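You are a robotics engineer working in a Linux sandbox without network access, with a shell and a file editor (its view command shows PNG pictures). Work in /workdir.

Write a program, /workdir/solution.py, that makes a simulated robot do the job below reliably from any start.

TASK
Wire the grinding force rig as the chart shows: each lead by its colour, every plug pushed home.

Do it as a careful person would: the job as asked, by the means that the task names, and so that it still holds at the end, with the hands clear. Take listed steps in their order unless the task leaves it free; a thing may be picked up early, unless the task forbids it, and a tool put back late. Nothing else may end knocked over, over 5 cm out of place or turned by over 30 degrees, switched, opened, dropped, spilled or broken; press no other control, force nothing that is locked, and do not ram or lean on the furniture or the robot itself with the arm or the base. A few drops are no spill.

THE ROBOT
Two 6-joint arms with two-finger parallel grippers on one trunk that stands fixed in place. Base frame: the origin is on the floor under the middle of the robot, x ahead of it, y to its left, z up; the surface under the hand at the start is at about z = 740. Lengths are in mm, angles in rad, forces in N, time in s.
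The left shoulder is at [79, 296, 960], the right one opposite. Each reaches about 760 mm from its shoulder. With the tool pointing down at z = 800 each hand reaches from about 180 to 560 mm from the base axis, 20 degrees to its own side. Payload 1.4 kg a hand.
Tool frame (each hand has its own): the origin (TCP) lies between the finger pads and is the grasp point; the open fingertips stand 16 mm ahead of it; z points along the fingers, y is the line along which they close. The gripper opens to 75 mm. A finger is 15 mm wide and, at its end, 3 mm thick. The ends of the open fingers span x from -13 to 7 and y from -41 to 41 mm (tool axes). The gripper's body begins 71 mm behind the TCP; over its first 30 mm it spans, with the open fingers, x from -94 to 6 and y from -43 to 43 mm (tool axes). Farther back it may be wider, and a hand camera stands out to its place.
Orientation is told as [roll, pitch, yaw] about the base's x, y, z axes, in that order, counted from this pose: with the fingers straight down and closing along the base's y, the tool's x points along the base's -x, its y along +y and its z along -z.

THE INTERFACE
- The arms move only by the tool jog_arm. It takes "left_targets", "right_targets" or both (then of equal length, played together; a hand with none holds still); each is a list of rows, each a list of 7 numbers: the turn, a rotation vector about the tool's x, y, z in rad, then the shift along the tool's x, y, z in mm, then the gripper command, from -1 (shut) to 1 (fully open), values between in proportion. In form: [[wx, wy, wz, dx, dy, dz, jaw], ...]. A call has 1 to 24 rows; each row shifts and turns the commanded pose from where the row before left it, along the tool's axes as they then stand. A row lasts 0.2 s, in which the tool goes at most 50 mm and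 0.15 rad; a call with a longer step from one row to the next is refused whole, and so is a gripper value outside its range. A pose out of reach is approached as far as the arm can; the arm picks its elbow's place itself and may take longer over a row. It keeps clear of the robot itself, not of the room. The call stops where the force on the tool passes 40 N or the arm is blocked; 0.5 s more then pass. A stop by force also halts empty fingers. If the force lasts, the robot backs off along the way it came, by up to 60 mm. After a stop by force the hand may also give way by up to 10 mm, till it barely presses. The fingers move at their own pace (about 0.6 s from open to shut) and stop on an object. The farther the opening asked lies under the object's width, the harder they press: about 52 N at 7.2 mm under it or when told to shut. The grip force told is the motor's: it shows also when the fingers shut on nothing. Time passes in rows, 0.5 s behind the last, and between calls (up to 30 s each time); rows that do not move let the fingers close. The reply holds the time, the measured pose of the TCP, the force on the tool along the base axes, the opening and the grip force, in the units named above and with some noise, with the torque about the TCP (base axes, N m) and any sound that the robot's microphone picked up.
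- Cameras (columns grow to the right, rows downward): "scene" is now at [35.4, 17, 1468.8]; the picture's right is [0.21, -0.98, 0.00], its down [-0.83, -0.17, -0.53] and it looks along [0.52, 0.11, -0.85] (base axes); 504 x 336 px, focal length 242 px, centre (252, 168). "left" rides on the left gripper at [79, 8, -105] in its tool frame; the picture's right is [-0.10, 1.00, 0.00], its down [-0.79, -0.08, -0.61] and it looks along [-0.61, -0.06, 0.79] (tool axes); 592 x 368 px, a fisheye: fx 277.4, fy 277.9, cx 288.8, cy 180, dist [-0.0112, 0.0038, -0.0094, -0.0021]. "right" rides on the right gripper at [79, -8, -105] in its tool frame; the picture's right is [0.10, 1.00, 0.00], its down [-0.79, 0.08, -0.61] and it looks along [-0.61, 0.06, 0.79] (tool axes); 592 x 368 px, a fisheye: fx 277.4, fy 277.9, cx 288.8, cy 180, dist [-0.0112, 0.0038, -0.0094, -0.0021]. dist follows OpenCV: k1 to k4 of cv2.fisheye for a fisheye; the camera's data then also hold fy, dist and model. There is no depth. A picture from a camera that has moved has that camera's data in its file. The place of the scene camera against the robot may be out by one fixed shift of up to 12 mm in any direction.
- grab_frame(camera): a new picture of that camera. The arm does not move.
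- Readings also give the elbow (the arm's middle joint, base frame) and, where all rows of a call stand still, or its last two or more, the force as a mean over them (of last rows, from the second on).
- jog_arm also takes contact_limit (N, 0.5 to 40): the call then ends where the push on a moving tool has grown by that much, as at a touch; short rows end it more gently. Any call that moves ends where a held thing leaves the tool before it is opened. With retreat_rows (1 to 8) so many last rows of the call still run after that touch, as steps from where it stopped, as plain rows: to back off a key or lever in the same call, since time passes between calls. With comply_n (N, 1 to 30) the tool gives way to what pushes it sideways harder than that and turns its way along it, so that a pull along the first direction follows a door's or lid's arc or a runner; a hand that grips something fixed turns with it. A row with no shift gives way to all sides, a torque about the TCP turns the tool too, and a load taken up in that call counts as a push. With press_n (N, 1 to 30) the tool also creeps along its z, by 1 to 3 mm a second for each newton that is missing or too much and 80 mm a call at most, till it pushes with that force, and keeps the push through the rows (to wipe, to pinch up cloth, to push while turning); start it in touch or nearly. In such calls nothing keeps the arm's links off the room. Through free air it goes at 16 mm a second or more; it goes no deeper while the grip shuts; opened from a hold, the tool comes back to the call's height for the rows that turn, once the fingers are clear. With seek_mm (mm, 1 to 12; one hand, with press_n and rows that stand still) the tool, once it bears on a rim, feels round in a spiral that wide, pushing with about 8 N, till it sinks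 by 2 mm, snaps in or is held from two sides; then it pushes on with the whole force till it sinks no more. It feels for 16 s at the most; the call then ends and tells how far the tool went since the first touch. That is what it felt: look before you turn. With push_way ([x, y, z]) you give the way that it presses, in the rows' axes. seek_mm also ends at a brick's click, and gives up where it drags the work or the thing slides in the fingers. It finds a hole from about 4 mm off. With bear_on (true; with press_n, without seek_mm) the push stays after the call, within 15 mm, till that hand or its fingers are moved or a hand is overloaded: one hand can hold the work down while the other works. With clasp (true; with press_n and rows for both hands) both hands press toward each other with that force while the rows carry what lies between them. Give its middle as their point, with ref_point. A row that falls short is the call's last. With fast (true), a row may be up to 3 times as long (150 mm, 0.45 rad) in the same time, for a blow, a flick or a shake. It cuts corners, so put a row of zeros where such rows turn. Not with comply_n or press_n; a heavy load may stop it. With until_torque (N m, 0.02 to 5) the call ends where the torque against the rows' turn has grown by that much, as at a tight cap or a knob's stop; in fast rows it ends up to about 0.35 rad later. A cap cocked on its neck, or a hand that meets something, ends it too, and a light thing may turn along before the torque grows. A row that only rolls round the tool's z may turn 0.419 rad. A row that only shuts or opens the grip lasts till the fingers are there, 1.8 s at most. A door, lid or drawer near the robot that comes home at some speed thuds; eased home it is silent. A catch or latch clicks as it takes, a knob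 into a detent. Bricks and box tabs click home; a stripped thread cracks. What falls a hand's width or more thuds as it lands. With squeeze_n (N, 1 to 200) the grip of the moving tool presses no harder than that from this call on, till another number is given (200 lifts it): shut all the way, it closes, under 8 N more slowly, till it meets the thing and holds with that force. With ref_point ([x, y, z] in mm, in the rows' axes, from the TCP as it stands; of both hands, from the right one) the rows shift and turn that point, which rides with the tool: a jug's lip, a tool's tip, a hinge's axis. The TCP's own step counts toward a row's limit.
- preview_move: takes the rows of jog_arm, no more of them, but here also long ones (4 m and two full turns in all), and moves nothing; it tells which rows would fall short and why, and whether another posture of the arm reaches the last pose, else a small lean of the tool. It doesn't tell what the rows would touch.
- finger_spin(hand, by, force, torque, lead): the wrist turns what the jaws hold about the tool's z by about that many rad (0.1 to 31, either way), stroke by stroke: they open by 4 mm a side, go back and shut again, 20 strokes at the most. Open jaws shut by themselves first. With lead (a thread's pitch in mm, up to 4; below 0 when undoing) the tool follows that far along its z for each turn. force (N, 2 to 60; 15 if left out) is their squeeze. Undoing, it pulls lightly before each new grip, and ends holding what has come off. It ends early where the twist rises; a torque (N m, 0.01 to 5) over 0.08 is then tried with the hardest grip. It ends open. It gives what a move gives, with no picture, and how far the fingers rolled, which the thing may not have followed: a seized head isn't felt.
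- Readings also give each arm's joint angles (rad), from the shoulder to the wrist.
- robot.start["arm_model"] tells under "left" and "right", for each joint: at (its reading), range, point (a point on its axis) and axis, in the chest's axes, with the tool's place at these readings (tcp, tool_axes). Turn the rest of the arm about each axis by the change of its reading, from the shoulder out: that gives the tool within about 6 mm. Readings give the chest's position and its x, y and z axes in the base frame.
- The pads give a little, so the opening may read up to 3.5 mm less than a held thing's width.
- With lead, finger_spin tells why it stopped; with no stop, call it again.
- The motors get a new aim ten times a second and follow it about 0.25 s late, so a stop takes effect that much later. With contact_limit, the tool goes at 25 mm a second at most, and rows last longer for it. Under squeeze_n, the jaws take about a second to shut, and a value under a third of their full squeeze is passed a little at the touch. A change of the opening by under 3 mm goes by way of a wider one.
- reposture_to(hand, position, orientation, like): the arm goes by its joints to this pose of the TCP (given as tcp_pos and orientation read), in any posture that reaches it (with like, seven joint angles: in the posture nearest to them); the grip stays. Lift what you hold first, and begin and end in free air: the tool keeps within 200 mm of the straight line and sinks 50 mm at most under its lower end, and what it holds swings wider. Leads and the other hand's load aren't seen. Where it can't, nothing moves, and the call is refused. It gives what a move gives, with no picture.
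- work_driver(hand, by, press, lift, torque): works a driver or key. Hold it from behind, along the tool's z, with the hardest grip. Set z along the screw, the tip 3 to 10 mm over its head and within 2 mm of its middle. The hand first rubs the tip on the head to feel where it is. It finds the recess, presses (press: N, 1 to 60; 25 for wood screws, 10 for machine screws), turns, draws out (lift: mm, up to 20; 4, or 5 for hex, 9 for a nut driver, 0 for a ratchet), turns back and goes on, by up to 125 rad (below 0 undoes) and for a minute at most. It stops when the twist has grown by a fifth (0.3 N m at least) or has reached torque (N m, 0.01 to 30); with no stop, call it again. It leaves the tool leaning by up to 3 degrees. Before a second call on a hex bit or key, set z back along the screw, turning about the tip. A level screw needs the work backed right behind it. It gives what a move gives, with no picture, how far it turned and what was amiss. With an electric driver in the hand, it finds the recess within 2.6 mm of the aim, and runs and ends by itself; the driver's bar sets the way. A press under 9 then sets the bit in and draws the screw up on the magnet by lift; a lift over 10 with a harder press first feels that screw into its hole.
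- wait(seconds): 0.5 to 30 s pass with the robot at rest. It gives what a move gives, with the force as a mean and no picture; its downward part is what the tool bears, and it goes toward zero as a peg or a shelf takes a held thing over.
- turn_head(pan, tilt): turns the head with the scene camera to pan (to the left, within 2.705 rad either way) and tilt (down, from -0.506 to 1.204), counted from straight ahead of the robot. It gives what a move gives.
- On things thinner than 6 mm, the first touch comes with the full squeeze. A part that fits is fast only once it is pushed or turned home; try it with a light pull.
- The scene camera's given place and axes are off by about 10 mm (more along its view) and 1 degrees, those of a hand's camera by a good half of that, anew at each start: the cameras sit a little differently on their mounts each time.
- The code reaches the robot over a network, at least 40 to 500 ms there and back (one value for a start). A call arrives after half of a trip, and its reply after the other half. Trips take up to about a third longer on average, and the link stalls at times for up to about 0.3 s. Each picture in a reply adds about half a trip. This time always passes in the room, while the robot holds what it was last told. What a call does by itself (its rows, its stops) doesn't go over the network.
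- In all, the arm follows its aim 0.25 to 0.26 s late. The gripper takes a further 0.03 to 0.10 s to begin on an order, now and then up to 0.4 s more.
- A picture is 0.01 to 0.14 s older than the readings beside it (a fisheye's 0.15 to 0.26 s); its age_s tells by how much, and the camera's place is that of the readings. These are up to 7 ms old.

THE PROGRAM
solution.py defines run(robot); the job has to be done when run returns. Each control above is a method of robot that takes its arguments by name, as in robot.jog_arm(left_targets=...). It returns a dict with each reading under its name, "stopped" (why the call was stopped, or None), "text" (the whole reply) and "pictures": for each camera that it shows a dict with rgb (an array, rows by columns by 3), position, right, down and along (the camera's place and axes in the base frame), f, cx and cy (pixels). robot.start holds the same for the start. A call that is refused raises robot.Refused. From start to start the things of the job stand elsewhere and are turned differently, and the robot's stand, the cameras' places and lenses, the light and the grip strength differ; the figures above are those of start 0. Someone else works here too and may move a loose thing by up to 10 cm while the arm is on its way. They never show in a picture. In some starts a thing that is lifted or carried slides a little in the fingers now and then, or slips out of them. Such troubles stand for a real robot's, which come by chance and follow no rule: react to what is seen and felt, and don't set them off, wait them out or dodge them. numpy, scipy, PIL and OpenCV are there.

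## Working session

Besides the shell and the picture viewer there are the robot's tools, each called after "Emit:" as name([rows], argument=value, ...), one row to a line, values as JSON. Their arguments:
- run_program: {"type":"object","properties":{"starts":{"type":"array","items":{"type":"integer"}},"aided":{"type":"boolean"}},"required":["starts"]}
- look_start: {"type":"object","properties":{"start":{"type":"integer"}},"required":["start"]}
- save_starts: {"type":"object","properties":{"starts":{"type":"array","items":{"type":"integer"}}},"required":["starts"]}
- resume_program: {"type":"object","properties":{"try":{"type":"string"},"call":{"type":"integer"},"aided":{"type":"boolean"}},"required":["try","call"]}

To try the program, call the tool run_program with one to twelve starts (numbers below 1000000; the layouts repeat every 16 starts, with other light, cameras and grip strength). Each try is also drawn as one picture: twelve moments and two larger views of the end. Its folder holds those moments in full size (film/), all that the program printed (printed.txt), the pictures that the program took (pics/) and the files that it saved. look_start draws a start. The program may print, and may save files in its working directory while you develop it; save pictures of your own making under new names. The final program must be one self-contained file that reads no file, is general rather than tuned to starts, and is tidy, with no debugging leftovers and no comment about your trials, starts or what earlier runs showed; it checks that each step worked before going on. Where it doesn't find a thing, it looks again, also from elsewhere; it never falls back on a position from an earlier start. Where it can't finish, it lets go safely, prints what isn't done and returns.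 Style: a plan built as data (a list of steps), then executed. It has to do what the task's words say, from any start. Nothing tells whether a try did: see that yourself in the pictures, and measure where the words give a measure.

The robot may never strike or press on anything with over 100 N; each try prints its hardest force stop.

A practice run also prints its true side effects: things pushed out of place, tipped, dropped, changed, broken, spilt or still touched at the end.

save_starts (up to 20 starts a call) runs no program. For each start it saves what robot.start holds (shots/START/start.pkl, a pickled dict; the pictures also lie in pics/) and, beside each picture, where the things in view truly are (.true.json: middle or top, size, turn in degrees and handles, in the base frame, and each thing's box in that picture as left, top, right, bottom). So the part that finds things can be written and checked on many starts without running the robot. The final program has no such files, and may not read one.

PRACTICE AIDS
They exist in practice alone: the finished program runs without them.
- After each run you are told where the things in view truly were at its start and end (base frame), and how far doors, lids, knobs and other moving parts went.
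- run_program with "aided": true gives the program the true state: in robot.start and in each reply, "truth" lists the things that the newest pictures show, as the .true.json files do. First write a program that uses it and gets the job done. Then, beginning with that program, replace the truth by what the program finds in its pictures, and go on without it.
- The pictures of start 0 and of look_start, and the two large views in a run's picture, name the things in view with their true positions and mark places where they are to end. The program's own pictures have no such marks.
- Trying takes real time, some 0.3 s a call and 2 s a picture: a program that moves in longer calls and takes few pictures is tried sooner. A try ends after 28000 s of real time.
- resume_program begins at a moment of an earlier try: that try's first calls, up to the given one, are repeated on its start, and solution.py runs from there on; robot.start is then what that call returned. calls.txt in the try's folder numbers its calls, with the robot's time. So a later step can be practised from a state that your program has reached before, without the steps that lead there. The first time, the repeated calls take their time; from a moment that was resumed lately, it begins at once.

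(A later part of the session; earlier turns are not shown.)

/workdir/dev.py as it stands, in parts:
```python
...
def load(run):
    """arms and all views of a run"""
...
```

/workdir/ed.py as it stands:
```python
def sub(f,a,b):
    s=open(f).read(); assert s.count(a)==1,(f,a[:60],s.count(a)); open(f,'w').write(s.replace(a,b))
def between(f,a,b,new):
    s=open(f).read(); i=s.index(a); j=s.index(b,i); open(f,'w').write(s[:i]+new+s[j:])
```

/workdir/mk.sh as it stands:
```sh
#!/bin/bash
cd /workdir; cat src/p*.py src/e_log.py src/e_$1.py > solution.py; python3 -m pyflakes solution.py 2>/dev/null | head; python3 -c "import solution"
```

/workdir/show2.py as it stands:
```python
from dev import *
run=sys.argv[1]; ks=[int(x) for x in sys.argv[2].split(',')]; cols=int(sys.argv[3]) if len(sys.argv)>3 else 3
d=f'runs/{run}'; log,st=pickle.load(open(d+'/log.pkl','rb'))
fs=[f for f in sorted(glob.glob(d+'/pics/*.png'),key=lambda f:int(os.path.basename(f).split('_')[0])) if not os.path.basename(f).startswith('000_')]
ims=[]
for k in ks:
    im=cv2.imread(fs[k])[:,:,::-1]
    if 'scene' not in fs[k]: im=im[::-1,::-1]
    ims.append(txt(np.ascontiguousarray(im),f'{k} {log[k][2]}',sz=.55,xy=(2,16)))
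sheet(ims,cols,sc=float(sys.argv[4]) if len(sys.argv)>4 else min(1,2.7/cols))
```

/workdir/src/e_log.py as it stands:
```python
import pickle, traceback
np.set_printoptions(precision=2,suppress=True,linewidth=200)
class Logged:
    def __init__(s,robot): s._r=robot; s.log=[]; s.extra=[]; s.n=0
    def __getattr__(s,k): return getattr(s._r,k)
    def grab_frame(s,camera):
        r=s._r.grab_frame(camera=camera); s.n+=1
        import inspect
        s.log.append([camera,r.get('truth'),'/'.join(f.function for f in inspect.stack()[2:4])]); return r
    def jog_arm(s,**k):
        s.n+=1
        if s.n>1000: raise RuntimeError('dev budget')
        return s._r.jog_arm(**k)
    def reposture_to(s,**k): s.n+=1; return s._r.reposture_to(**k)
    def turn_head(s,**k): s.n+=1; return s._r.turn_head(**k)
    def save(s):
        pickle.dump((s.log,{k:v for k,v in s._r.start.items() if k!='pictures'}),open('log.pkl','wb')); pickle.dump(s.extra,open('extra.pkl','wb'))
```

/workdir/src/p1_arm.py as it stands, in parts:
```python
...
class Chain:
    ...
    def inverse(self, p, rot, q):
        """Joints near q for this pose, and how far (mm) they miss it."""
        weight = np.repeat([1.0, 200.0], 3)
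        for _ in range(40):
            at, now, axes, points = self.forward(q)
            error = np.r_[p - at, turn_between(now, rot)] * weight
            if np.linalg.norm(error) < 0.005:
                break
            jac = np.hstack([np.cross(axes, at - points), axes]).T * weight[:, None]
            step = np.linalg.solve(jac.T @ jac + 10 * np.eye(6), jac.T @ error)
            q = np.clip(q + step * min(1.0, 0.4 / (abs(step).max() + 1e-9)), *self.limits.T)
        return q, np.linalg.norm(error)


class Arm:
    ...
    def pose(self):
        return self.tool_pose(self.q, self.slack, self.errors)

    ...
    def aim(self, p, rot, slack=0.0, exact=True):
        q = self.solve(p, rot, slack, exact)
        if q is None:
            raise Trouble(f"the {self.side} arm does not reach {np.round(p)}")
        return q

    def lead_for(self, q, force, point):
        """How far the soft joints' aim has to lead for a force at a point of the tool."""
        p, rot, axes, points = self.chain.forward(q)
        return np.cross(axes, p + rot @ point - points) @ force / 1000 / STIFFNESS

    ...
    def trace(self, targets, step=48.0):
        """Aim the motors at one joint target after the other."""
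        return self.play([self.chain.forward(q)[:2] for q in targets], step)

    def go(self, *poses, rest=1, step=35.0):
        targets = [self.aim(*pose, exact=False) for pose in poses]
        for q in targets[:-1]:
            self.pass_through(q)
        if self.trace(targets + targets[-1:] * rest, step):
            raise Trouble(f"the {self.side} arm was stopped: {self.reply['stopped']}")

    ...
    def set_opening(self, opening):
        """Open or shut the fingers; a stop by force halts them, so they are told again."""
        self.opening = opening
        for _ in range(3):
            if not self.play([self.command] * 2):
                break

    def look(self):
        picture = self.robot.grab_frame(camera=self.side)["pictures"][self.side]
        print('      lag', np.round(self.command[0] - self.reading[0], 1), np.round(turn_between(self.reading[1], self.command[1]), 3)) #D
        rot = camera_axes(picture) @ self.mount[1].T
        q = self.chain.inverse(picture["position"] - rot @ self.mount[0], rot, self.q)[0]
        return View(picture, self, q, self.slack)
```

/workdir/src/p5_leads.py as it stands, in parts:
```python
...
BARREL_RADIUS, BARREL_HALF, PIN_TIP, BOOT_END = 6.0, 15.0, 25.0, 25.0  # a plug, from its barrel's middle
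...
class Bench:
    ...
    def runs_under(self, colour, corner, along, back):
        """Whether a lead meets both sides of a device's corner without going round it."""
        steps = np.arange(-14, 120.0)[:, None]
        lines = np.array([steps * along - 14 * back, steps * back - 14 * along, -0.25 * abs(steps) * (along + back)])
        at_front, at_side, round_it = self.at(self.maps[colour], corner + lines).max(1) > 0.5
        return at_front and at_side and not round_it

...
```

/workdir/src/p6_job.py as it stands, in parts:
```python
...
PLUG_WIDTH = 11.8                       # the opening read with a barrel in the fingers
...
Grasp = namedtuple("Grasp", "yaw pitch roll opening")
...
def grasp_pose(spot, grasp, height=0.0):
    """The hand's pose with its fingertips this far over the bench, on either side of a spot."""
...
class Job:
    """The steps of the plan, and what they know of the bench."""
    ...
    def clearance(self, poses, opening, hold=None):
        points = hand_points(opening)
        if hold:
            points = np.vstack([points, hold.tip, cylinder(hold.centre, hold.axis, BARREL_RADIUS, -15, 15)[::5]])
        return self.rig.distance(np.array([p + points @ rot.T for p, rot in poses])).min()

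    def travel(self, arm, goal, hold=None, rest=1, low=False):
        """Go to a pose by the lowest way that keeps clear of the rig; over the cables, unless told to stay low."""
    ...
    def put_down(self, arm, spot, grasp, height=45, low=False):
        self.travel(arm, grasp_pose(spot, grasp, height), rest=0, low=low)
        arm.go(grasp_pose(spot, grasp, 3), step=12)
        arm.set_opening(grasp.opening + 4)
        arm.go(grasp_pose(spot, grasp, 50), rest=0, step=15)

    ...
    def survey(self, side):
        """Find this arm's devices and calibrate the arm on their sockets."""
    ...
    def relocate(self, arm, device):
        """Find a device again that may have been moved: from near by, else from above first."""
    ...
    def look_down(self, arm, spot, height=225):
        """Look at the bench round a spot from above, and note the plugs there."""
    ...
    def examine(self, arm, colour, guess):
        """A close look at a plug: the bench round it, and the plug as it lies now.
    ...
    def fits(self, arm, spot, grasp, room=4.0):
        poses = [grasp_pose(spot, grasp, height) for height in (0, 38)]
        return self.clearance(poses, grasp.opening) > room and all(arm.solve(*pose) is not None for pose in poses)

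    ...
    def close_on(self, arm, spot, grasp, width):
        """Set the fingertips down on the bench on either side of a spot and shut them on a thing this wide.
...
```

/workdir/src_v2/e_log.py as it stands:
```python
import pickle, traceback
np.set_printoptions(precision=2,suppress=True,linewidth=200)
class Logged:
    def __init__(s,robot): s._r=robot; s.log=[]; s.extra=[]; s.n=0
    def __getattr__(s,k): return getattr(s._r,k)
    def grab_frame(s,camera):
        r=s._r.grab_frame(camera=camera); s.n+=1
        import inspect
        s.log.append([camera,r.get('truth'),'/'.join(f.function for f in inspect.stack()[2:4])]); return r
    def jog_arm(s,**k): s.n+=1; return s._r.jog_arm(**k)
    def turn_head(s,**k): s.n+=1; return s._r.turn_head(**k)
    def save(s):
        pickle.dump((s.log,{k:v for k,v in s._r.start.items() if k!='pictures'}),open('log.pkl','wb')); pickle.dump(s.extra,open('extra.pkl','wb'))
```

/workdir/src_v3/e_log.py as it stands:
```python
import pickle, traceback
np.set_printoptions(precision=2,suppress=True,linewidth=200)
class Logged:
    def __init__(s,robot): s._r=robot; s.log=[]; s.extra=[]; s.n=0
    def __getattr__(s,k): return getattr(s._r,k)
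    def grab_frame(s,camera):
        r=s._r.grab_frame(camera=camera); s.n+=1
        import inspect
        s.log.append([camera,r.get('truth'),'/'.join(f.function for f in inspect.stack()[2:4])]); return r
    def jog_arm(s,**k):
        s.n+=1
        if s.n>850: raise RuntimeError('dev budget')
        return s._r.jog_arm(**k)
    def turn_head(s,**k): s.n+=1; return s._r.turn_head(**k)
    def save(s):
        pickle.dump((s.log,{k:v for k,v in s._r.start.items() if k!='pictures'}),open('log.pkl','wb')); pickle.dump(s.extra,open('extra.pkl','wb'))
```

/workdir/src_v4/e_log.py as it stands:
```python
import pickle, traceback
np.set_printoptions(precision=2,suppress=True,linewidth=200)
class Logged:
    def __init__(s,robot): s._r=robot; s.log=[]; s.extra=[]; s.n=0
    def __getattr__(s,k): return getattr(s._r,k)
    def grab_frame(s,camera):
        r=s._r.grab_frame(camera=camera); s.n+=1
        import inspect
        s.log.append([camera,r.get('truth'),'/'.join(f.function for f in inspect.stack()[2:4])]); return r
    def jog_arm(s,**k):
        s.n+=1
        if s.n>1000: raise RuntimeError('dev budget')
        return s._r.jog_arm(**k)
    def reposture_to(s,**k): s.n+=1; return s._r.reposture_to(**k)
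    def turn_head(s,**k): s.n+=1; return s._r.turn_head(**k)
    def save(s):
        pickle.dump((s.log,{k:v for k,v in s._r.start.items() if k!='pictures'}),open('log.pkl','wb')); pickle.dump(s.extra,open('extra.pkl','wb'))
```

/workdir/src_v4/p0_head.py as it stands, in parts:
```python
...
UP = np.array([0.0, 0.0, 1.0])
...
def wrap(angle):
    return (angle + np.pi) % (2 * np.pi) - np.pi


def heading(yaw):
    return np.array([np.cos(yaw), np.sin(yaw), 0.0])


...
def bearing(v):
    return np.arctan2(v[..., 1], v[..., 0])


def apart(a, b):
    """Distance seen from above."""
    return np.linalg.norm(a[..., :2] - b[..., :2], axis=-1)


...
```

View /workdir/v/a.png

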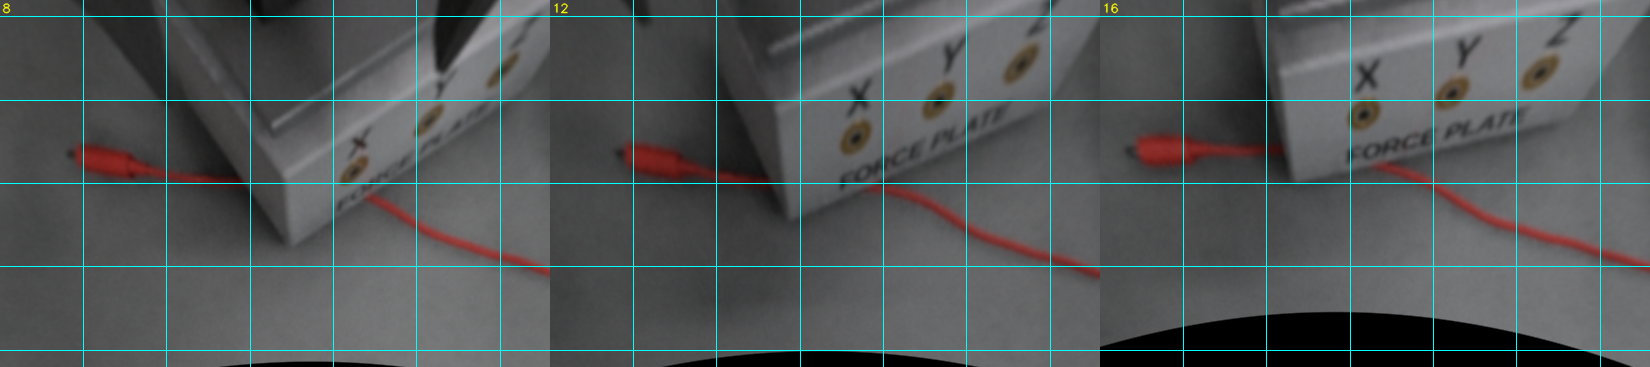

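```bash
cd /workdir && for r in 036_start4 037_start4 038_start4 039_start4; do echo == $r; awk '/^def _exp/,/^def run/' runs/$r/solution.py | head -24; grep -v "   lag" runs/$r/trace.txt | cut -c1-150 | head -24; done
```

```text
== 036_start4
== 037_start4
def _exp(robot):
    job=Job(robot); job.survey('left'); arm=job.arms['left']; rig=job.rig; dev='force plate'
    first=rig.poses[dev].copy()
    corner=on_front(first,-85.0)*[1,1,0]+LYING_Z*UP
    job.look_down(arm,corner)
    for step in range(4):
        pose=rig.poses[dev]; yaw=pose[2]
        spot=on_front(pose,-68.0)-15*UP
        rot=attitude(yaw,0.9); tip=np.array([0,0,16.])
        arm.opening=0.0
        job.travel(arm,(spot-25*heading(yaw)-rot@tip,rot))
        print(arm.creep(tip,spot,heading(yaw),(15,8,3,-2,-7,-12,-17,-22)),arm.reply['left_force'],arm.where(tip)-spot)
        arm.go((spot-25*heading(yaw)-rot@tip,rot))
        job.relocate(arm,dev)
        print('pose',rig.poses[dev]-first, 'centre', rig.poses[dev][:2]+55*heading(rig.poses[dev][2])[:2]-first[:2]-55*heading(first[2])[:2])
        job.look_down(arm,corner); print('pic',len(robot.log)-1)
def run(robot):
== 038_start4
def _exp(robot):
    job=Job(robot); job.survey('left'); arm=job.arms['left']; rig=job.rig; dev='force plate'
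    first=rig.poses[dev].copy()
    corner=on_front(first,-85.0)*[1,1,0]+LYING_Z*UP
    job.look_down(arm,corner)
    for step in range(3):
        pose=rig.poses[dev]; yaw=pose[2]
        spot=on_front(pose,-68.0)-15*UP
        rot=attitude(yaw,0.9); tip=np.array([0,0,16.])
        arm.opening=0.0
        job.travel(arm,(spot-25*heading(yaw)-rot@tip,rot))
        arm.creep(tip,spot,heading(yaw),(15,8))
        for _ in range(25):
            short,aside=arm.creep(tip,spot,heading(yaw),(-15,))if False else (0,0)
            err=spot+15*heading(yaw)-arm.where(tip); ahead=err@heading(yaw)
            print('  ',round(ahead,1),err-ahead*heading(yaw),arm.reply['left_force'],arm.command[0]-arm.reading[0])
            if ahead<2: break
            if arm.play([(arm.command[0]+min(ahead,7)*heading(yaw)+0.3*(err-ahead*heading(yaw)),arm.command[1])]): print('stop'); break
        arm.go((spot-25*heading(yaw)-rot@tip,rot))
        job.relocate(arm,dev)
        print('pose',rig.poses[dev]-first, 'centre', rig.poses[dev][:2]+55*heading(rig.poses[dev][2])[:2]-first[:2]-55*heading(first[2])[:2])
        job.look_down(arm,corner); print('pic',len(robot.log)-1)
def run(robot):
== 039_start4
def _exp(robot):
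    job=Job(robot); job.survey('left'); arm=job.arms['left']; rig=job.rig; dev='force plate'
    first=rig.poses[dev].copy()
    corner=on_front(first,-85.0)*[1,1,0]+LYING_Z*UP
    job.look_down(arm,corner)
    for step in range(3):
        pose=rig.poses[dev]; yaw=pose[2]
        spot=on_front(pose,-68.0)+10*UP
        pivot=on_front(pose,85.0)+110*heading(yaw)
        way=unit(np.cross(UP,pivot-spot)*[1,1,0]); print('way',way)
        rot=attitude(yaw,1.1); tip=np.array([0,0,16.])
        arm.opening=0.0
        job.travel(arm,(spot-25*heading(yaw)-rot@tip,rot))
        arm.creep(tip,spot,heading(yaw),(15,8,3))
        force=6; gone=0
        for _ in range(25):
            q=arm.aim(spot+(gone+3)*way-rot@tip,rot,arm.slack,exact=False)
            if arm.trace([q+arm.lead_for(q,force*way,tip)]*2): print('stop'); break
            d=arm.where(tip)-spot; now=d@way
            print('  ',force,round(now,1),d-now*way,arm.reply['left_force'],turn_between(rot,arm.pose[1]))
            if now<gone+2: force+=2
            gone=max(gone,now)
            if gone>24 or force>26: break
        arm.go((spot+gone*way-25*heading(yaw)-rot@tip,rot))
left 8 14 [0.24 0.32 0.34 0.39] {'force plate': array([559.7 , 355.93,   0.58]), 'amplifier': array([526.16, 122.13,  -0.01])}
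way [ 0.36  0.93 -0.  ]
   6 0.5 [-5.07  1.96 -1.2 ] [-5.9, -7.3, 1.3] [0.01 0.01 0.01]
   8 1.5 [-5.67  2.19 -1.19] [-7.0, -9.0, 1.8] [0.02 0.01 0.01]
   10 7.1 [-8.98  3.47 -1.11] [-5.7, -8.9, 1.9] [0.02 0.02 0.03]
   10 7.9 [-9.32  3.6  -1.36] [-11.0, -12.6, 3.8] [0.02 0.02 0.02]
   12 8.9 [-9.86  3.81 -1.36] [-12.8, -13.7, 5.7] [0.02 0.02 0.02]
   14 10.1 [-10.98   4.24  -1.47] [-13.1, -15.5, 4.3] [0.03 0.03 0.02]
   16 11.2 [-11.51   4.45  -1.39] [-14.0, -17.4, 4.1] [0.03 0.03 0.02]
   18 82.8 [-31.9   12.33  42.43] [-0.6, 0.3, -0.7] [ 0.13 -0.11  0.25]
   relocate force plate
   moved [-0.53 15.47 -0.1 ]
pose [-0.53 15.47 -0.1 ] centre [ 2.18 10.85]
pic 12
way [ 0.45  0.89 -0.  ]
   6 1.2 [-4.27  2.15 -1.04] [-7.9, -6.6, 1.7] [0.01 0.01 0.01]
   8 2.1 [-4.91  2.47 -0.97] [-8.5, -9.7, 2.9] [0.01 0.01 0.01]
   10 5.8 [-7.15  3.6  -0.48] [-9.1, -9.8, 2.6] [0.02 0.01 0.02]
   10 6.8 [-8.21  4.13 -1.47] [-12.2, -11.3, 4.7] [0.02 0.02 0.02]
   12 9.1 [-10.37   5.22  -1.98] [-12.9, -11.0, 3.0] [0.02 0.03 0.03]
   12 9.5 [-10.69   5.38  -2.09] [-13.1, -14.4, 4.5] [0.02 0.03 0.03]
   14 10.3 [-10.98   5.53  -1.84] [-14.1, -14.6, 3.5] [0.02 0.03 0.03]
   16 12.3 [-12.74   6.41  -2.07] [-15.3, -15.7, 3.8] [0.03 0.03 0.04]
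   16 13.5 [-14.26   7.18  -3.17] [-16.9, -16.1, 5.3] [0.03 0.04 0.04]awk: fatal: cannot open file `runs/036_start4/solution.py' for reading: No such file or directory
grep: runs/036_start4/trace.txt: No such file or directory
grep: runs/037_start4/trace.txt: No such file or directory
grep: runs/038_start4/trace.txt: No such file or directory
```

```bash
cd /workdir && cat > src/e_peel.py <<'E'
def _exp(robot):
    job=Job(robot); job.survey('left'); arm=job.arms['left']; rig=job.rig; dev='force plate'
    first=rig.poses[dev].copy()
    corner,along,back=c0=rig.corner(dev,-1)
    job.look_down(arm,corner+6*UP)
    bench,plug=job.examine(arm,'red',max(job.loose['red'],key=lambda p:p.centre[1]))
    print(plug)
    exit=corner+35*back+6*UP
    for pitch in (0.35,0.2,0,-0.2):
        grasp=Grasp(wrap(plug.yaw+np.pi),pitch,0,26)
        print(pitch,job.fits(arm,plug.centre,grasp),job.fits(arm,plug.centre,grasp._replace(yaw=plug.yaw)))
        if job.fits(arm,plug.centre,grasp): break
    else:
        grasp=Grasp(plug.yaw,0,0,26)
    arm.opening=26.
    job.travel(arm,grasp_pose(plug.centre,grasp,45))
    job.close_on(arm,plug.centre,grasp,PLUG_WIDTH); print(arm.width)
    r=apart(plug.centre,exit); a0=bearing(plug.centre-exit); a1=a0+wrap(bearing(-back)-0.15-a0)
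    print(r,a0,a1)
    poses=[grasp_pose(exit+(r-8*min(k*4,1))*heading(a0+(a1-a0)*k),grasp._replace(yaw=grasp.yaw+(a1-a0)*k*0.8),8) for k in np.linspace(0,1,9)]
    print('clear',[round(job.clearance([p],12)) for p in poses])
    arm.go(*poses,step=12); arm.look()
    p0,rot=arm.pose; way=heading(a1); force=2; gone=0
    for _ in range(30):
        q=arm.aim(p0+(gone+3)*way,rot,arm.slack,exact=False)
        stop=arm.trace([q+arm.lead_for(q,force*(way+0.1*UP),np.zeros(3))]*2)
        d=arm.pose[0]-p0
        print('  ',force,round(d@way,1),d-(d@way)*way,arm.force,arm.width,stop)
        last,gone=gone,max(gone,d@way)
        if gone>50 or stop or force>22: break
        if gone<last+2: force+=2
        if force%6==0: arm.look()
    if not stop: arm.trace([q+arm.lead_for(q,f*(way+0.1*UP),np.zeros(3)) for f in np.linspace(force,0,8)])
    arm.look(); arm.set_opening(26.)
    arm.go((arm.pose[0]+70*UP,rot))
    job.relocate(arm,dev)
    c=rig.corner(dev,-1)[0]-c0[0]
    print('pose',rig.poses[dev]-first,'corner',c@c0[1],c@c0[2])
    under=job.look_down(arm,rig.corner(dev,-1)[0]+6*UP).runs_under('red',*rig.corner(dev,-1)); print('pic',len(robot.log)-1,under)
def run(robot):
    robot=Logged(robot); import sys; robot.out=sys.stdout;  sys.stdout=open('trace.txt','w',buffering=1)
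    try: _exp(robot)
    except Exception: traceback.print_exc()
    robot.save(); sys.stdout=robot.out
E
./mk.sh peel
```

```text
(no output)
```

Emit:
run_program(starts=[4], aided=true)

```text
start 4: the program ran to its end; ended at 32 s after 21 calls; force stops 0; side effects: none; picture: runs/047_start4/film.png
truly, at the start (base frame, mm): red lead middle [523.0, 335.0, 742.0]; red plug middle [565.0, 536.0, 746.0], turned -11.0 degrees; red plug middle [481.0, 135.0, 746.0], turned -12.0 degrees; green lead middle [419.0, 265.0, 742.0]; green plug middle [420.0, 469.0, 746.0], turned 0.0 degrees; green plug middle [418.0, 60.0, 746.0], turned 0.0 degrees; blue lead middle [354.0, 337.0, 742.0]; blue plug middle [392.0, 538.0, 746.0], turned -11.0 degrees; blue plug middle [315.0, 136.0, 746.0], turned -11.0 degrees; white lead middle [350.0, -122.0, 742.0]; white plug middle [343.0, 22.0, 746.0], turned 3.0 degrees; white plug middle [358.0, -267.0, 746.0], turned 3.0 degrees; yellow lead middle [385.0, -54.0, 742.0]; yellow plug middle [375.0, 90.0, 746.0], turned 4.0 degrees; yellow plug middle [394.0, -199.0, 746.0], turned 4.0 degrees; logger middle [576.0, -83.0, 782.0], turned -87.0 degrees
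truly, at the end (base frame, mm): red lead middle [523.0, 335.0, 742.0]; red plug middle [565.0, 536.0, 746.0], turned -11.0 degrees; red plug middle [481.0, 135.0, 746.0], turned -12.0 degrees; green lead middle [419.0, 265.0, 742.0]; green plug middle [420.0, 469.0, 746.0], turned 0.0 degrees; green plug middle [418.0, 60.0, 746.0], turned 0.0 degrees; blue lead middle [354.0, 337.0, 742.0]; blue plug middle [392.0, 538.0, 746.0], turned -11.0 degrees; blue plug middle [315.0, 136.0, 746.0], turned -11.0 degrees; white lead middle [350.0, -122.0, 742.0]; white plug middle [343.0, 22.0, 746.0], turned 3.0 degrees; white plug middle [358.0, -267.0, 746.0], turned 3.0 degrees; yellow lead middle [385.0, -54.0, 742.0]; yellow plug middle [375.0, 90.0, 746.0], turned 4.0 degrees; yellow plug middle [394.0, -199.0, 746.0], turned 4.0 degrees; force plate middle [607.0, 388.0, 790.0], turned -56.0 degrees
Traceback (most recent call last):
  File "solution.py", line 1741, in run
    try: _exp(robot)
         ~~~~^^^^^^^
  File "solution.py", line 1715, in _exp
    job.travel(arm,grasp_pose(plug.centre,grasp,45))
    ~~~~~~~~~~^^^^^^^^^^^^^^^^^^^^^^^^^^^^^^^^^^^^^^
  File "solution.py", line 1055, in travel
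    raise Trouble(f"no clear way for the {arm.side} arm")
<run_path>.Trouble: no clear way for the left arm
```

```bash
cd /workdir && for s in 4; do grep -v "   lag" runs/047_start$s/trace.txt | cut -c1-160 | head -70; done
```

```text
left 8 14 [0.26 0.31 0.42 0.51] {'force plate': array([559.99, 355.96,   0.58]), 'amplifier': array([526.39, 122.11,  -0.01])}
Plug(centre=array([562.95, 535.06, 746.  ]), yaw=np.float64(1.3830957643580923), score=np.float32(0.74351716), covered=np.False_)
0.35 False False
0.2 False False
0 False False
-0.2 False False
```

```bash
cd /workdir && cat > t_pe.py <<'E'
from dev import *
st=pickle.load(open('shots/4/start.pkl','rb'))
class R: start=st
job=Job(R); arm=job.arms['left']; rig=job.rig
rig.poses['force plate']=np.array([560.1,355.87,0.58]);rig.poses['amplifier']=np.array([526,122,0.])
c=np.array([563,535,746.])
for backoff in (0,30,45):
  spot=c-backoff*heading(1.38)
  for yaw in (1.38,1.38-np.pi,1.0,.7):
    ok=[(p,r) for p in (-.3,0,.35,.65) for r in (0,.15,-.15,.3,-.3,.45,-.45,.6,-.6) if job.fits(arm,spot,Grasp(yaw,p,r,24))]
    print(backoff,round(yaw,2),ok)
E
python3 t_pe.py; grep SHIFT runs/041_start68/trace.txt | cut -c1-330 | head -5
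```

```text
0 1.38 [(0, -0.45), (0, -0.6)]
0 -1.76 []
0 1.0 [(0.35, -0.15), (0.35, -0.3), (0.35, -0.45), (0.35, -0.6), (0.65, -0.3), (0.65, -0.45), (0.65, -0.6)]
0 0.7 [(0.35, 0), (0.35, -0.15), (0.35, -0.3), (0.35, -0.45), (0.35, -0.6), (0.65, 0), (0.65, -0.15), (0.65, -0.3), (0.65, -0.45), (0.65, -0.6)]
30 1.38 [(0, -0.3), (0, -0.45), (0, -0.6), (0.35, -0.6)]
30 -1.76 []
30 1.0 [(0, -0.6), (0.35, -0.3), (0.35, -0.45), (0.35, -0.6), (0.65, -0.45), (0.65, -0.6)]
30 0.7 [(0.35, -0.3), (0.35, -0.45), (0.35, -0.6), (0.65, -0.3), (0.65, -0.45), (0.65, -0.6)]
45 1.38 [(-0.3, -0.6), (0, -0.3), (0, -0.45), (0, -0.6), (0.35, -0.6)]
45 -1.76 []
45 1.0 [(0, -0.45), (0, -0.6), (0.35, -0.45), (0.35, -0.6), (0.65, -0.6)]
45 0.7 [(0.35, -0.45), (0.35, -0.6), (0.65, -0.45), (0.65, -0.6)]
   SHIFT red (np.float64(39.865282566698504), Pinch(cost=np.float64(12.25), spot=array([460.66, 181.81, 746.  ]), yaw=np.float64(-1.8980455615438339), reach=49.0, grasp=Grasp(yaw=np.float64(-1.8980455615438339), pitch=0.0, roll=0, opening=28)), array([441.31, 211.01, 746.  ]), Grasp(yaw=np.float64(-1.4980455615438335), pitch=0.0
   SHIFT red (np.float64(50.62132317597295), Pinch(cost=np.float64(31.5), spot=array([565.81, 524.1 , 746.  ]), yaw=np.float64(1.1730573580029313), reach=0.0, grasp=Grasp(yaw=np.float64(1.1730573580029313), pitch=0.0, roll=-0.45, opening=26)), array([490.81, 539.1 , 746.  ]), Grasp(yaw=np.float64(1.1730573580029313), pitch=0.0, 
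   SHIFT white (np.float64(24.178032587975387), Pinch(cost=np.float64(0.0), spot=array([ 332.33, -152.36,  746.  ]), yaw=np.float64(-1.9040524982471274), reach=0.0, grasp=Grasp(yaw=np.float64(1.237540155342666), pitch=0.0, roll=0, opening=26)), array([ 347.33, -152.36,  746.  ]), Grasp(yaw=np.float64(2.437540155342666), pitch=0.
   SHIFT white (np.float64(21.83449811594099), Pinch(cost=np.float64(0.0), spot=array([ 349.27, -151.86,  746.  ]), yaw=np.float64(-1.3197278874291718), reach=0.0, grasp=Grasp(yaw=np.float64(-1.3197278874291718), pitch=0.0, roll=0, opening=26)), array([ 364.27, -151.86,  746.  ]), Grasp(yaw=np.float64(-0.5197278874291715), pitch
   SHIFT red (np.float64(100.04163456597992), Pinch(cost=np.float64(73.0), spot=array([464.26, 154.81, 746.  ]), yaw=np.float64(-0.3162243082237155), reach=0.0, grasp=Grasp(yaw=np.float64(-0.3162243082237155), pitch=0.65, roll=0, opening=26)), array([374.26,  94.81, 746.  ]), Grasp(yaw=np.float64(-0.3162243082237155), pitch=0.65
```

```bash
cd /workdir && python3 - <<'E'
from ed import *
f='src/e_peel.py'
s=open(f).read()
a=s.index("    for pitch in (0.35"); b=s.index("    arm.opening=26.")
s=s[:a]+"    grasp=Grasp(plug.yaw,0,-0.45,26)\n"+s[b:]
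a=s.index("    r=apart(plug"); b=s.index("    print('clear'")
s=s[:a]+"""    boot=BOOT_END*heading(plug.yaw)
    r=apart(plug.centre-boot,exit); a0=bearing(plug.centre-exit); a1=a0+wrap(bearing(-back)-0.15-a0)
    print(r,a0,a1)
    poses=[grasp_pose(exit+boot+(r-12*min(k*4,1))*heading(a0+(a1-a0)*k),grasp,8) for k in np.linspace(0,1,9)]
"""+s[b:]
open(f,'w').write(s)
E
./mk.sh peel
```

```text
(no output)
```

Emit:
run_program(starts=[4], aided=true)

```text
start 4: the program ran to its end; ended at 81 s after 71 calls; force stops 0; side effects: none; picture: runs/048_start4/film.png
truly, at the start (base frame, mm): red lead middle [523.0, 335.0, 742.0]; red plug middle [565.0, 536.0, 746.0], turned -11.0 degrees; red plug middle [481.0, 135.0, 746.0], turned -12.0 degrees; green lead middle [419.0, 265.0, 742.0]; green plug middle [420.0, 469.0, 746.0], turned 0.0 degrees; green plug middle [418.0, 60.0, 746.0], turned 0.0 degrees; blue lead middle [354.0, 337.0, 742.0]; blue plug middle [392.0, 538.0, 746.0], turned -11.0 degrees; blue plug middle [315.0, 136.0, 746.0], turned -11.0 degrees; white lead middle [350.0, -122.0, 742.0]; white plug middle [343.0, 22.0, 746.0], turned 3.0 degrees; white plug middle [358.0, -267.0, 746.0], turned 3.0 degrees; yellow lead middle [385.0, -54.0, 742.0]; yellow plug middle [375.0, 90.0, 746.0], turned 4.0 degrees; yellow plug middle [394.0, -199.0, 746.0], turned 4.0 degrees; logger middle [576.0, -83.0, 782.0], turned -87.0 degrees
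truly, at the end (base frame, mm): red lead middle [510.0, 323.0, 742.0]; red plug middle [466.0, 436.0, 747.0], turned 3.0 degrees; red plug middle [481.0, 135.0, 746.0], turned -12.0 degrees; green lead middle [419.0, 265.0, 742.0]; green plug middle [420.0, 469.0, 746.0], turned 0.0 degrees; green plug middle [418.0, 60.0, 746.0], turned 0.0 degrees; blue lead middle [354.0, 337.0, 742.0]; blue plug middle [392.0, 538.0, 746.0], turned -11.0 degrees; blue plug middle [315.0, 136.0, 746.0], turned -11.0 degrees; white lead middle [350.0, -122.0, 742.0]; white plug middle [343.0, 22.0, 746.0], turned 3.0 degrees; white plug middle [358.0, -267.0, 746.0], turned 3.0 degrees; yellow lead middle [385.0, -54.0, 742.0]; yellow plug middle [375.0, 90.0, 746.0], turned 4.0 degrees; yellow plug middle [394.0, -199.0, 746.0], turned 4.0 degrees; force plate middle [605.0, 385.0, 790.0], turned -53.0 degrees
```

```bash
cd /workdir && for s in 4; do grep -v "   lag" runs/048_start$s/trace.txt | cut -c1-160 | head -70; done
```

```text
left 8 14 [0.27 0.32 0.35 0.42] {'force plate': array([559.63, 356.07,   0.58]), 'amplifier': array([526.12, 122.29,  -0.01])}
Plug(centre=array([563.19, 535.08, 746.  ]), yaw=np.float64(1.3758038245855237), score=np.float32(0.7395662), covered=np.False_)
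   down 0 0 -0.2 -2 [-3.2 -1.4  1.4] [ 2.64 -1.6  -6.02] 1.0
   down 0 0 -0.5 -2 [0.7 3.7 4.2] [-1.91 -4.61 -9.29] 1.0
12.6
66.25462879569079 1.3379765743509735 3.573671274154643
clear [26, 30, 37, 49, 57, 56, 46, 33, 19]
   2 1.9 [-0.4   0.88 -3.12] [ 1.2  1.3 -1.3] 12.2 None
   4 6.5 [-0.32  0.69 -5.55] [ 4.9  2.9 -2.2] 12.2 None
   4 9.9 [-0.43  0.92 -5.07] [ 2.6  2.  -1.2] 12.2 None
   4 10.7 [-0.68  1.48 -5.22] [ 5.1  2.3 -0.9] 12.2 None
   6 16.5 [-0.09  0.2  -5.88] [ 6.6  2.6 -1.8] 12.2 None
   6 20.0 [-0.36  0.77 -5.06] [ 6.   3.3 -1.2] 12.2 None
   6 21.4 [-0.27  0.59 -4.28] [ 7.4  3.9 -2.1] 12.2 None
   8 27.3 [-0.03  0.06 -6.72] [ 9.   2.4 -2.2] 12.2 None
   8 31.8 [ 0.08 -0.16 -6.15] [ 7.8  2.4 -2. ] 12.2 None
   8 34.4 [ 0.34 -0.75 -5.32] [ 7.1  2.8 -1.9] 12.2 None
   8 35.4 [-0.07  0.15 -4.79] [ 8.5  3.4 -1.6] 12.2 None
   10 38.7 [ 0.33 -0.72 -5.3 ] [10.1  3.4 -2.6] 12.2 None
   10 39.3 [-0.19  0.4  -4.96] [11.1  3.6 -3.8] 12.2 None
   12 41.6 [ 0.03 -0.07 -5.17] [12.8  3.2 -3.4] 12.2 None
   12 43.7 [-0.14  0.3  -5.23] [12.6  3.9 -3.9] 12.6 None
   12 44.8 [-0.17  0.37 -5.27] [13.9  4.2 -4.9] 12.6 None
   14 49.6 [ 0.35 -0.76 -6.42] [13.6  3.7 -4.4] 12.6 None
   14 57.2 [ 0.89 -1.93 -6.3 ] [13.2  3.8 -3.3] 12.6 None
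   relocate force plate
   moved [-0.48 -4.16  0.05]
pose [-0.48 -4.16  0.05] corner 3.3127143383497955 -6.790356368092172
pic 21 False
```

```bash
cd /workdir && python3 show2.py 048_start4 10,11,14,16,17,21 2
```

```text
(no output)
```

View /workdir/v/a.png

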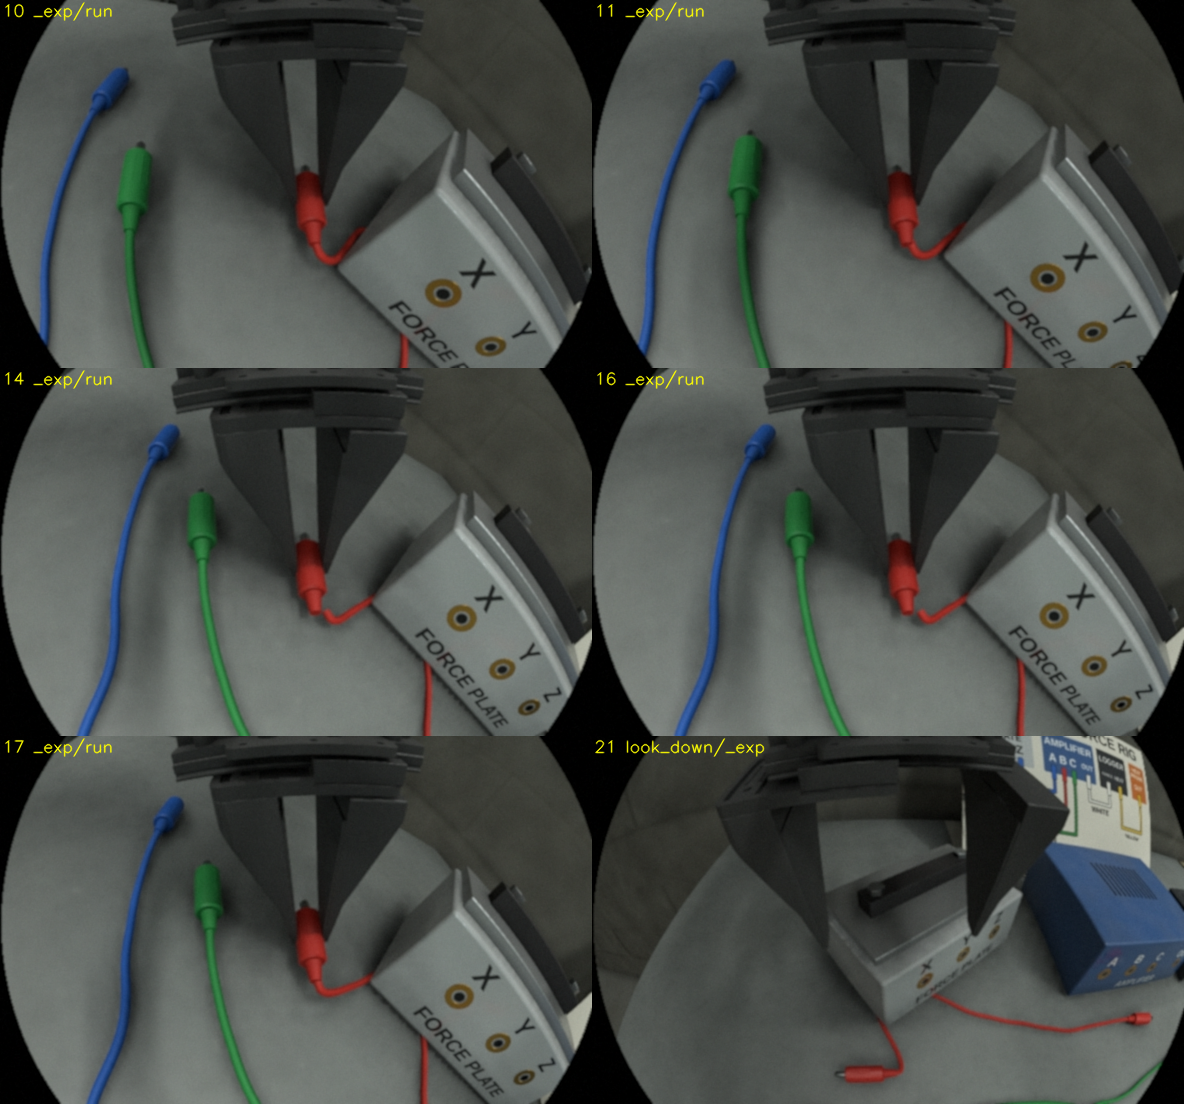

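```bash
cd /workdir && python3 - <<'E'
from ed import *
f='src/e_peel.py'
sub(f,"if gone>50 or stop or force>22: break","if gone>125 or stop or force>22: break")
sub(f,"        if force%6==0: arm.look()\n","""        if force>=10:
            arm.look(); print('        pic',len(robot.log)-1,[(t['centre'],t['yaw']) for t in robot.log[-1][1] if t['name']=='force plate'])
""")
sub(f,"range(30)","range(40)")
sub(f,"bearing(-back)-0.15-a0","bearing(-back)-AWAY-a0")
s=open(f).read(); open(f,'w').write("AWAY=0.15\n"+s)
E
./mk.sh peel
```

```text
(no output)
```

Emit:
run_program(starts=[4], aided=true)

```text
start 4: the program ran to its end; ended at 80 s after 74 calls; force stops 0; side effects: none; picture: runs/049_start4/film.png
truly, at the start (base frame, mm): red lead middle [523.0, 335.0, 742.0]; red plug middle [565.0, 536.0, 746.0], turned -11.0 degrees; red plug middle [481.0, 135.0, 746.0], turned -12.0 degrees; green lead middle [419.0, 265.0, 742.0]; green plug middle [420.0, 469.0, 746.0], turned 0.0 degrees; green plug middle [418.0, 60.0, 746.0], turned 0.0 degrees; blue lead middle [354.0, 337.0, 742.0]; blue plug middle [392.0, 538.0, 746.0], turned -11.0 degrees; blue plug middle [315.0, 136.0, 746.0], turned -11.0 degrees; white lead middle [350.0, -122.0, 742.0]; white plug middle [343.0, 22.0, 746.0], turned 3.0 degrees; white plug middle [358.0, -267.0, 746.0], turned 3.0 degrees; yellow lead middle [385.0, -54.0, 742.0]; yellow plug middle [375.0, 90.0, 746.0], turned 4.0 degrees; yellow plug middle [394.0, -199.0, 746.0], turned 4.0 degrees; logger middle [576.0, -83.0, 782.0], turned -87.0 degrees
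truly, at the end (base frame, mm): red lead middle [511.0, 323.0, 742.0]; red plug middle [467.0, 438.0, 746.0], turned 9.0 degrees; red plug middle [481.0, 135.0, 746.0], turned -12.0 degrees; green lead middle [419.0, 265.0, 742.0]; green plug middle [420.0, 469.0, 746.0], turned 0.0 degrees; green plug middle [418.0, 60.0, 746.0], turned 0.0 degrees; blue lead middle [354.0, 337.0, 742.0]; blue plug middle [392.0, 538.0, 746.0], turned -11.0 degrees; blue plug middle [315.0, 136.0, 746.0], turned -11.0 degrees; white lead middle [350.0, -122.0, 742.0]; white plug middle [343.0, 22.0, 746.0], turned 3.0 degrees; white plug middle [358.0, -267.0, 746.0], turned 3.0 degrees; yellow lead middle [385.0, -54.0, 742.0]; yellow plug middle [375.0, 90.0, 746.0], turned 4.0 degrees; yellow plug middle [394.0, -199.0, 746.0], turned 4.0 degrees; force plate middle [606.0, 387.0, 790.0], turned -55.0 degrees
```

```bash
cd /workdir && for s in 4; do grep -v "   lag" runs/049_start$s/trace.txt | cut -c1-160 | tail -n +18; done
```

```text
        pic 11 [([607.0, 388.0, 790.0], -56.0)]
   10 38.0 [ 0.46 -1.01 -6.02] [10.4  4.2 -3. ] 12.2 None
        pic 12 [([607.0, 388.0, 790.0], -55.0)]
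   10 40.1 [ 0.11 -0.25 -4.85] [11.   3.8 -3.6] 12.2 None
        pic 13 [([607.0, 388.0, 790.0], -56.0)]
   10 40.5 [ 0.4  -0.87 -5.36] [11.5  4.2 -4.7] 12.2 None
        pic 14 [([607.0, 388.0, 790.0], -56.0)]
   12 42.7 [ 0.43 -0.94 -5.61] [12.3  4.7 -3.6] 12.2 None
        pic 15 [([607.0, 388.0, 790.0], -56.0)]
   12 43.8 [ 0.63 -1.37 -4.59] [13.9  4.  -4. ] 12.2 None
        pic 16 [([607.0, 388.0, 790.0], -56.0)]
   14 48.0 [ 0.47 -1.03 -6.44] [12.4  4.6 -2.8] 12.2 None
        pic 17 [([607.0, 388.0, 790.0], -55.0)]
   14 52.9 [ 0.45 -0.99 -5.67] [12.2  4.7 -0.1] 11.9 None
        pic 18 [([606.0, 387.0, 790.0], -55.0)]
   14 67.6 [ 4.25 -9.34  3.11] [6.6 4.7 4.2] 11.9 None
        pic 19 [([606.0, 387.0, 790.0], -55.0)]
      ! 63 stopped in row 2 (left hand): the held thing left the tool; the commanded pose is now the measured one
   14 110.8 [  6.33 -13.91  -5.04] [-2.3 -1.3  0.4] 0.0 stopped in row 2 (left hand): the held thing left the tool; the commanded pose is now the measured one
   relocate force plate
   moved [-0.36 -1.07  0.03]
pose [-0.36 -1.07  0.03] corner 0.7344322238615573 -3.32996647786214
pic 24 False
```

```bash
cd /workdir && cat > src/e_peel.py <<'E'
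AWAY=0.15
def _exp(robot):
    job=Job(robot); job.survey('left'); arm=job.arms['left']; rig=job.rig; dev='force plate'
    first=rig.poses[dev].copy()
    corner,along,back=c0=rig.corner(dev,-1)
    job.look_down(arm,corner+6*UP)
    bench,plug=job.examine(arm,'red',max(job.loose['red'],key=lambda p:p.centre[1]))
    print(plug)
    exit=corner+35*back+6*UP
    grasp=Grasp(plug.yaw,0,-0.45,26)
    arm.opening=26.
    job.travel(arm,grasp_pose(plug.centre,grasp,45))
    job.close_on(arm,plug.centre,grasp,PLUG_WIDTH); print(arm.width)
    r=apart(plug.centre,exit)-BOOT_END; a0=bearing(plug.centre-exit); a1=a0+wrap(bearing(-back)-AWAY-a0)
    def at(k):
        yaw=grasp.yaw+0.9*k
        return exit+BOOT_END*heading(yaw)+(r-6*min(k*4,1))*heading(a0+(a1-a0)*k),grasp._replace(yaw=yaw,roll=-0.45*(1-k))
    poses=[grasp_pose(*at(k),8) for k in np.linspace(0,1,9)]
    print('clear',[round(job.clearance([p],12)) for p in poses])
    arm.go(*poses,step=12); job.put_down(arm,*at(1),8,low=True)
    bench,plug=job.examine(arm,'red',plug._replace(centre=at(1)[0])); print(plug)
    grasp=Grasp(wrap(plug.yaw+np.pi),0.35,0,24)
    arm.opening=24.
    job.travel(arm,grasp_pose(plug.centre,grasp,45))
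    job.close_on(arm,plug.centre,grasp,PLUG_WIDTH); print(arm.width)
    arm.go(grasp_pose(plug.centre,grasp,8),grasp_pose(exit+(r+BOOT_END)*heading(a1),grasp._replace(yaw=wrap(a1+np.pi)),8),step=12)
    p0,rot=arm.pose; way=heading(a1); force=6; gone=0
    for _ in range(40):
        q=arm.aim(p0+(gone+3)*way,rot,arm.slack,exact=False)
        stop=arm.trace([q+arm.lead_for(q,force*(way+0.1*UP),np.zeros(3))]*2)
        d=arm.pose[0]-p0
        last,gone=gone,max(gone,d@way)
        if force>=10: arm.look()
        print('  ',force,round(d@way,1),d-(d@way)*way,arm.force,arm.width,stop,len(robot.log)-1,[(t['centre'],t['yaw']) for t in robot.log[-1][1] if t['name']=='force plate'])
        if gone>110 or stop or force>22: break
        if gone<last+2: force+=2
    if not stop: arm.trace([q+arm.lead_for(q,f*(way+0.1*UP),np.zeros(3)) for f in np.linspace(force,0,8)])
    arm.look(); arm.set_opening(26.)
    arm.go((arm.pose[0]+70*UP,rot))
    job.relocate(arm,dev)
    c=rig.corner(dev,-1)[0]-c0[0]
    print('pose',rig.poses[dev]-first,'corner',c@c0[1],c@c0[2])
    under=job.look_down(arm,rig.corner(dev,-1)[0]+6*UP).runs_under('red',*rig.corner(dev,-1)); print('pic',len(robot.log)-1,under)
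def run(robot):
    robot=Logged(robot); import sys; robot.out=sys.stdout;  sys.stdout=open('trace.txt','w',buffering=1)
    try: _exp(robot)
    except Exception: traceback.print_exc()
    robot.save(); sys.stdout=robot.out
E
./mk.sh peel
```

```text
(no output)
```

Emit:
run_program(starts=[4], aided=true)

```text
start 4: the program ran to its end; ended at 96 s after 83 calls; force stops 0; side effects: none; picture: runs/050_start4/film.png
truly, at the start (base frame, mm): red lead middle [523.0, 335.0, 742.0]; red plug middle [565.0, 536.0, 746.0], turned -11.0 degrees; red plug middle [481.0, 135.0, 746.0], turned -12.0 degrees; green lead middle [419.0, 265.0, 742.0]; green plug middle [420.0, 469.0, 746.0], turned 0.0 degrees; green plug middle [418.0, 60.0, 746.0], turned 0.0 degrees; blue lead middle [354.0, 337.0, 742.0]; blue plug middle [392.0, 538.0, 746.0], turned -11.0 degrees; blue plug middle [315.0, 136.0, 746.0], turned -11.0 degrees; white lead middle [350.0, -122.0, 742.0]; white plug middle [343.0, 22.0, 746.0], turned 3.0 degrees; white plug middle [358.0, -267.0, 746.0], turned 3.0 degrees; yellow lead middle [385.0, -54.0, 742.0]; yellow plug middle [375.0, 90.0, 746.0], turned 4.0 degrees; yellow plug middle [394.0, -199.0, 746.0], turned 4.0 degrees; logger middle [576.0, -83.0, 782.0], turned -87.0 degrees
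truly, at the end (base frame, mm): red lead middle [511.0, 322.0, 743.0]; red plug middle [446.0, 392.0, 748.0], turned 96.0 degrees; red plug middle [481.0, 135.0, 746.0], turned -12.0 degrees; green lead middle [419.0, 265.0, 742.0]; green plug middle [420.0, 469.0, 746.0], turned 0.0 degrees; green plug middle [418.0, 60.0, 746.0], turned 0.0 degrees; blue lead middle [354.0, 337.0, 742.0]; blue plug middle [392.0, 538.0, 746.0], turned -11.0 degrees; blue plug middle [315.0, 136.0, 746.0], turned -11.0 degrees; white lead middle [350.0, -122.0, 742.0]; white plug middle [343.0, 22.0, 746.0], turned 3.0 degrees; white plug middle [358.0, -267.0, 746.0], turned 3.0 degrees; yellow lead middle [385.0, -54.0, 742.0]; yellow plug middle [375.0, 90.0, 746.0], turned 4.0 degrees; yellow plug middle [394.0, -199.0, 746.0], turned 4.0 degrees; force plate middle [605.0, 386.0, 790.0], turned -54.0 degrees
```

```bash
cd /workdir && for s in 4; do grep -v "   lag" runs/050_start$s/trace.txt | cut -c1-160 ; done
```

```text
left 8 14 [0.33 0.38 0.41 0.47] {'force plate': array([560.12, 355.89,   0.58]), 'amplifier': array([526.46, 121.86,  -0.01])}
Plug(centre=array([563.43, 534.58, 746.  ]), yaw=np.float64(1.38013026997276), score=np.float32(0.73645127), covered=np.False_)
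   down 0 0 -0.0 -2 [-4.2 -1.9  2.1] [ 2.51 -1.03 -7.57] 1.5
   down 0 0 -1.2 -4.5 [-0.8  3.6  4.9] [ -2.89  -6.2  -15.89] 1.5
12.2
clear [25, 24, 22, 22, 22, 22, 19, 17, 15]
Plug(centre=array([472.47, 446.77, 746.  ]), yaw=np.float64(2.751796224868823), score=np.float32(0.7815281), covered=np.False_)
   down 0 0 2.0 -2 [-3.5 -1.5  4.6] [ -0.58  -0.52 -12.1 ] 1.0
11.9
   6 13.8 [-0.7   1.54 -4.34] [ 5.4  2.4 -2. ] 11.9 None 10 [([607.0, 388.0, 790.0], -56.0)]
   6 19.7 [-0.31  0.67 -2.74] [ 7.3  2.3 -3.4] 11.9 None 10 [([607.0, 388.0, 790.0], -56.0)]
   6 22.5 [-0.51  1.11 -2.61] [ 8.   3.8 -1.9] 11.9 None 10 [([607.0, 388.0, 790.0], -56.0)]
   6 24.0 [-0.21  0.46 -2.82] [ 6.7  3.2 -2.6] 11.9 None 10 [([607.0, 388.0, 790.0], -56.0)]
   8 29.1 [-0.56  1.21 -3.25] [ 8.4  3.5 -2.1] 11.9 None 10 [([607.0, 388.0, 790.0], -56.0)]
   8 31.8 [-0.22  0.48 -2.58] [ 8.6  3.7 -2.5] 11.9 None 10 [([607.0, 388.0, 790.0], -56.0)]
   8 32.2 [-0.27  0.59 -2.48] [ 8.4  3.8 -3.2] 11.9 None 10 [([607.0, 388.0, 790.0], -56.0)]
   10 36.1 [ 0.09 -0.2  -3.1 ] [10.5  3.8 -4.1] 11.9 None 11 [([607.0, 389.0, 790.0], -56.0)]
   10 36.7 [-0.    0.01 -2.61] [10.7  5.1 -3.9] 11.9 None 12 [([607.0, 389.0, 790.0], -56.0)]
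   12 39.4 [ 0.32 -0.69 -3.24] [12.2  5.  -2.8] 11.9 None 13 [([607.0, 388.0, 790.0], -55.0)]
   12 42.6 [ 0.51 -1.1  -3.29] [12.4  5.8 -3.3] 11.9 None 14 [([606.0, 388.0, 790.0], -55.0)]
   12 45.0 [ 0.69 -1.5  -3.9 ] [12.4  4.5 -4.3] 11.9 None 15 [([606.0, 387.0, 790.0], -55.0)]
   12 46.4 [ 1.   -2.17 -3.19] [13.6  3.5 -3.1] 11.9 None 16 [([606.0, 387.0, 790.0], -54.0)]
      ! 71 stopped in row 2 (left hand): the arm was blocked; the commanded pose is now the measured one
   14 36.2 [ 2.85 -6.21  1.05] [ 0.3  0.1 -0.4] 11.9 stopped in row 2 (left hand): the arm was blocked; the commanded pose is now the measured one 17 [([605.0, 
   relocate force plate
   moved [-0.29 -3.54  0.04]
pose [-0.29 -3.54  0.04] corner 2.8762348764014667 -5.812785841610672
pic 22 False
```

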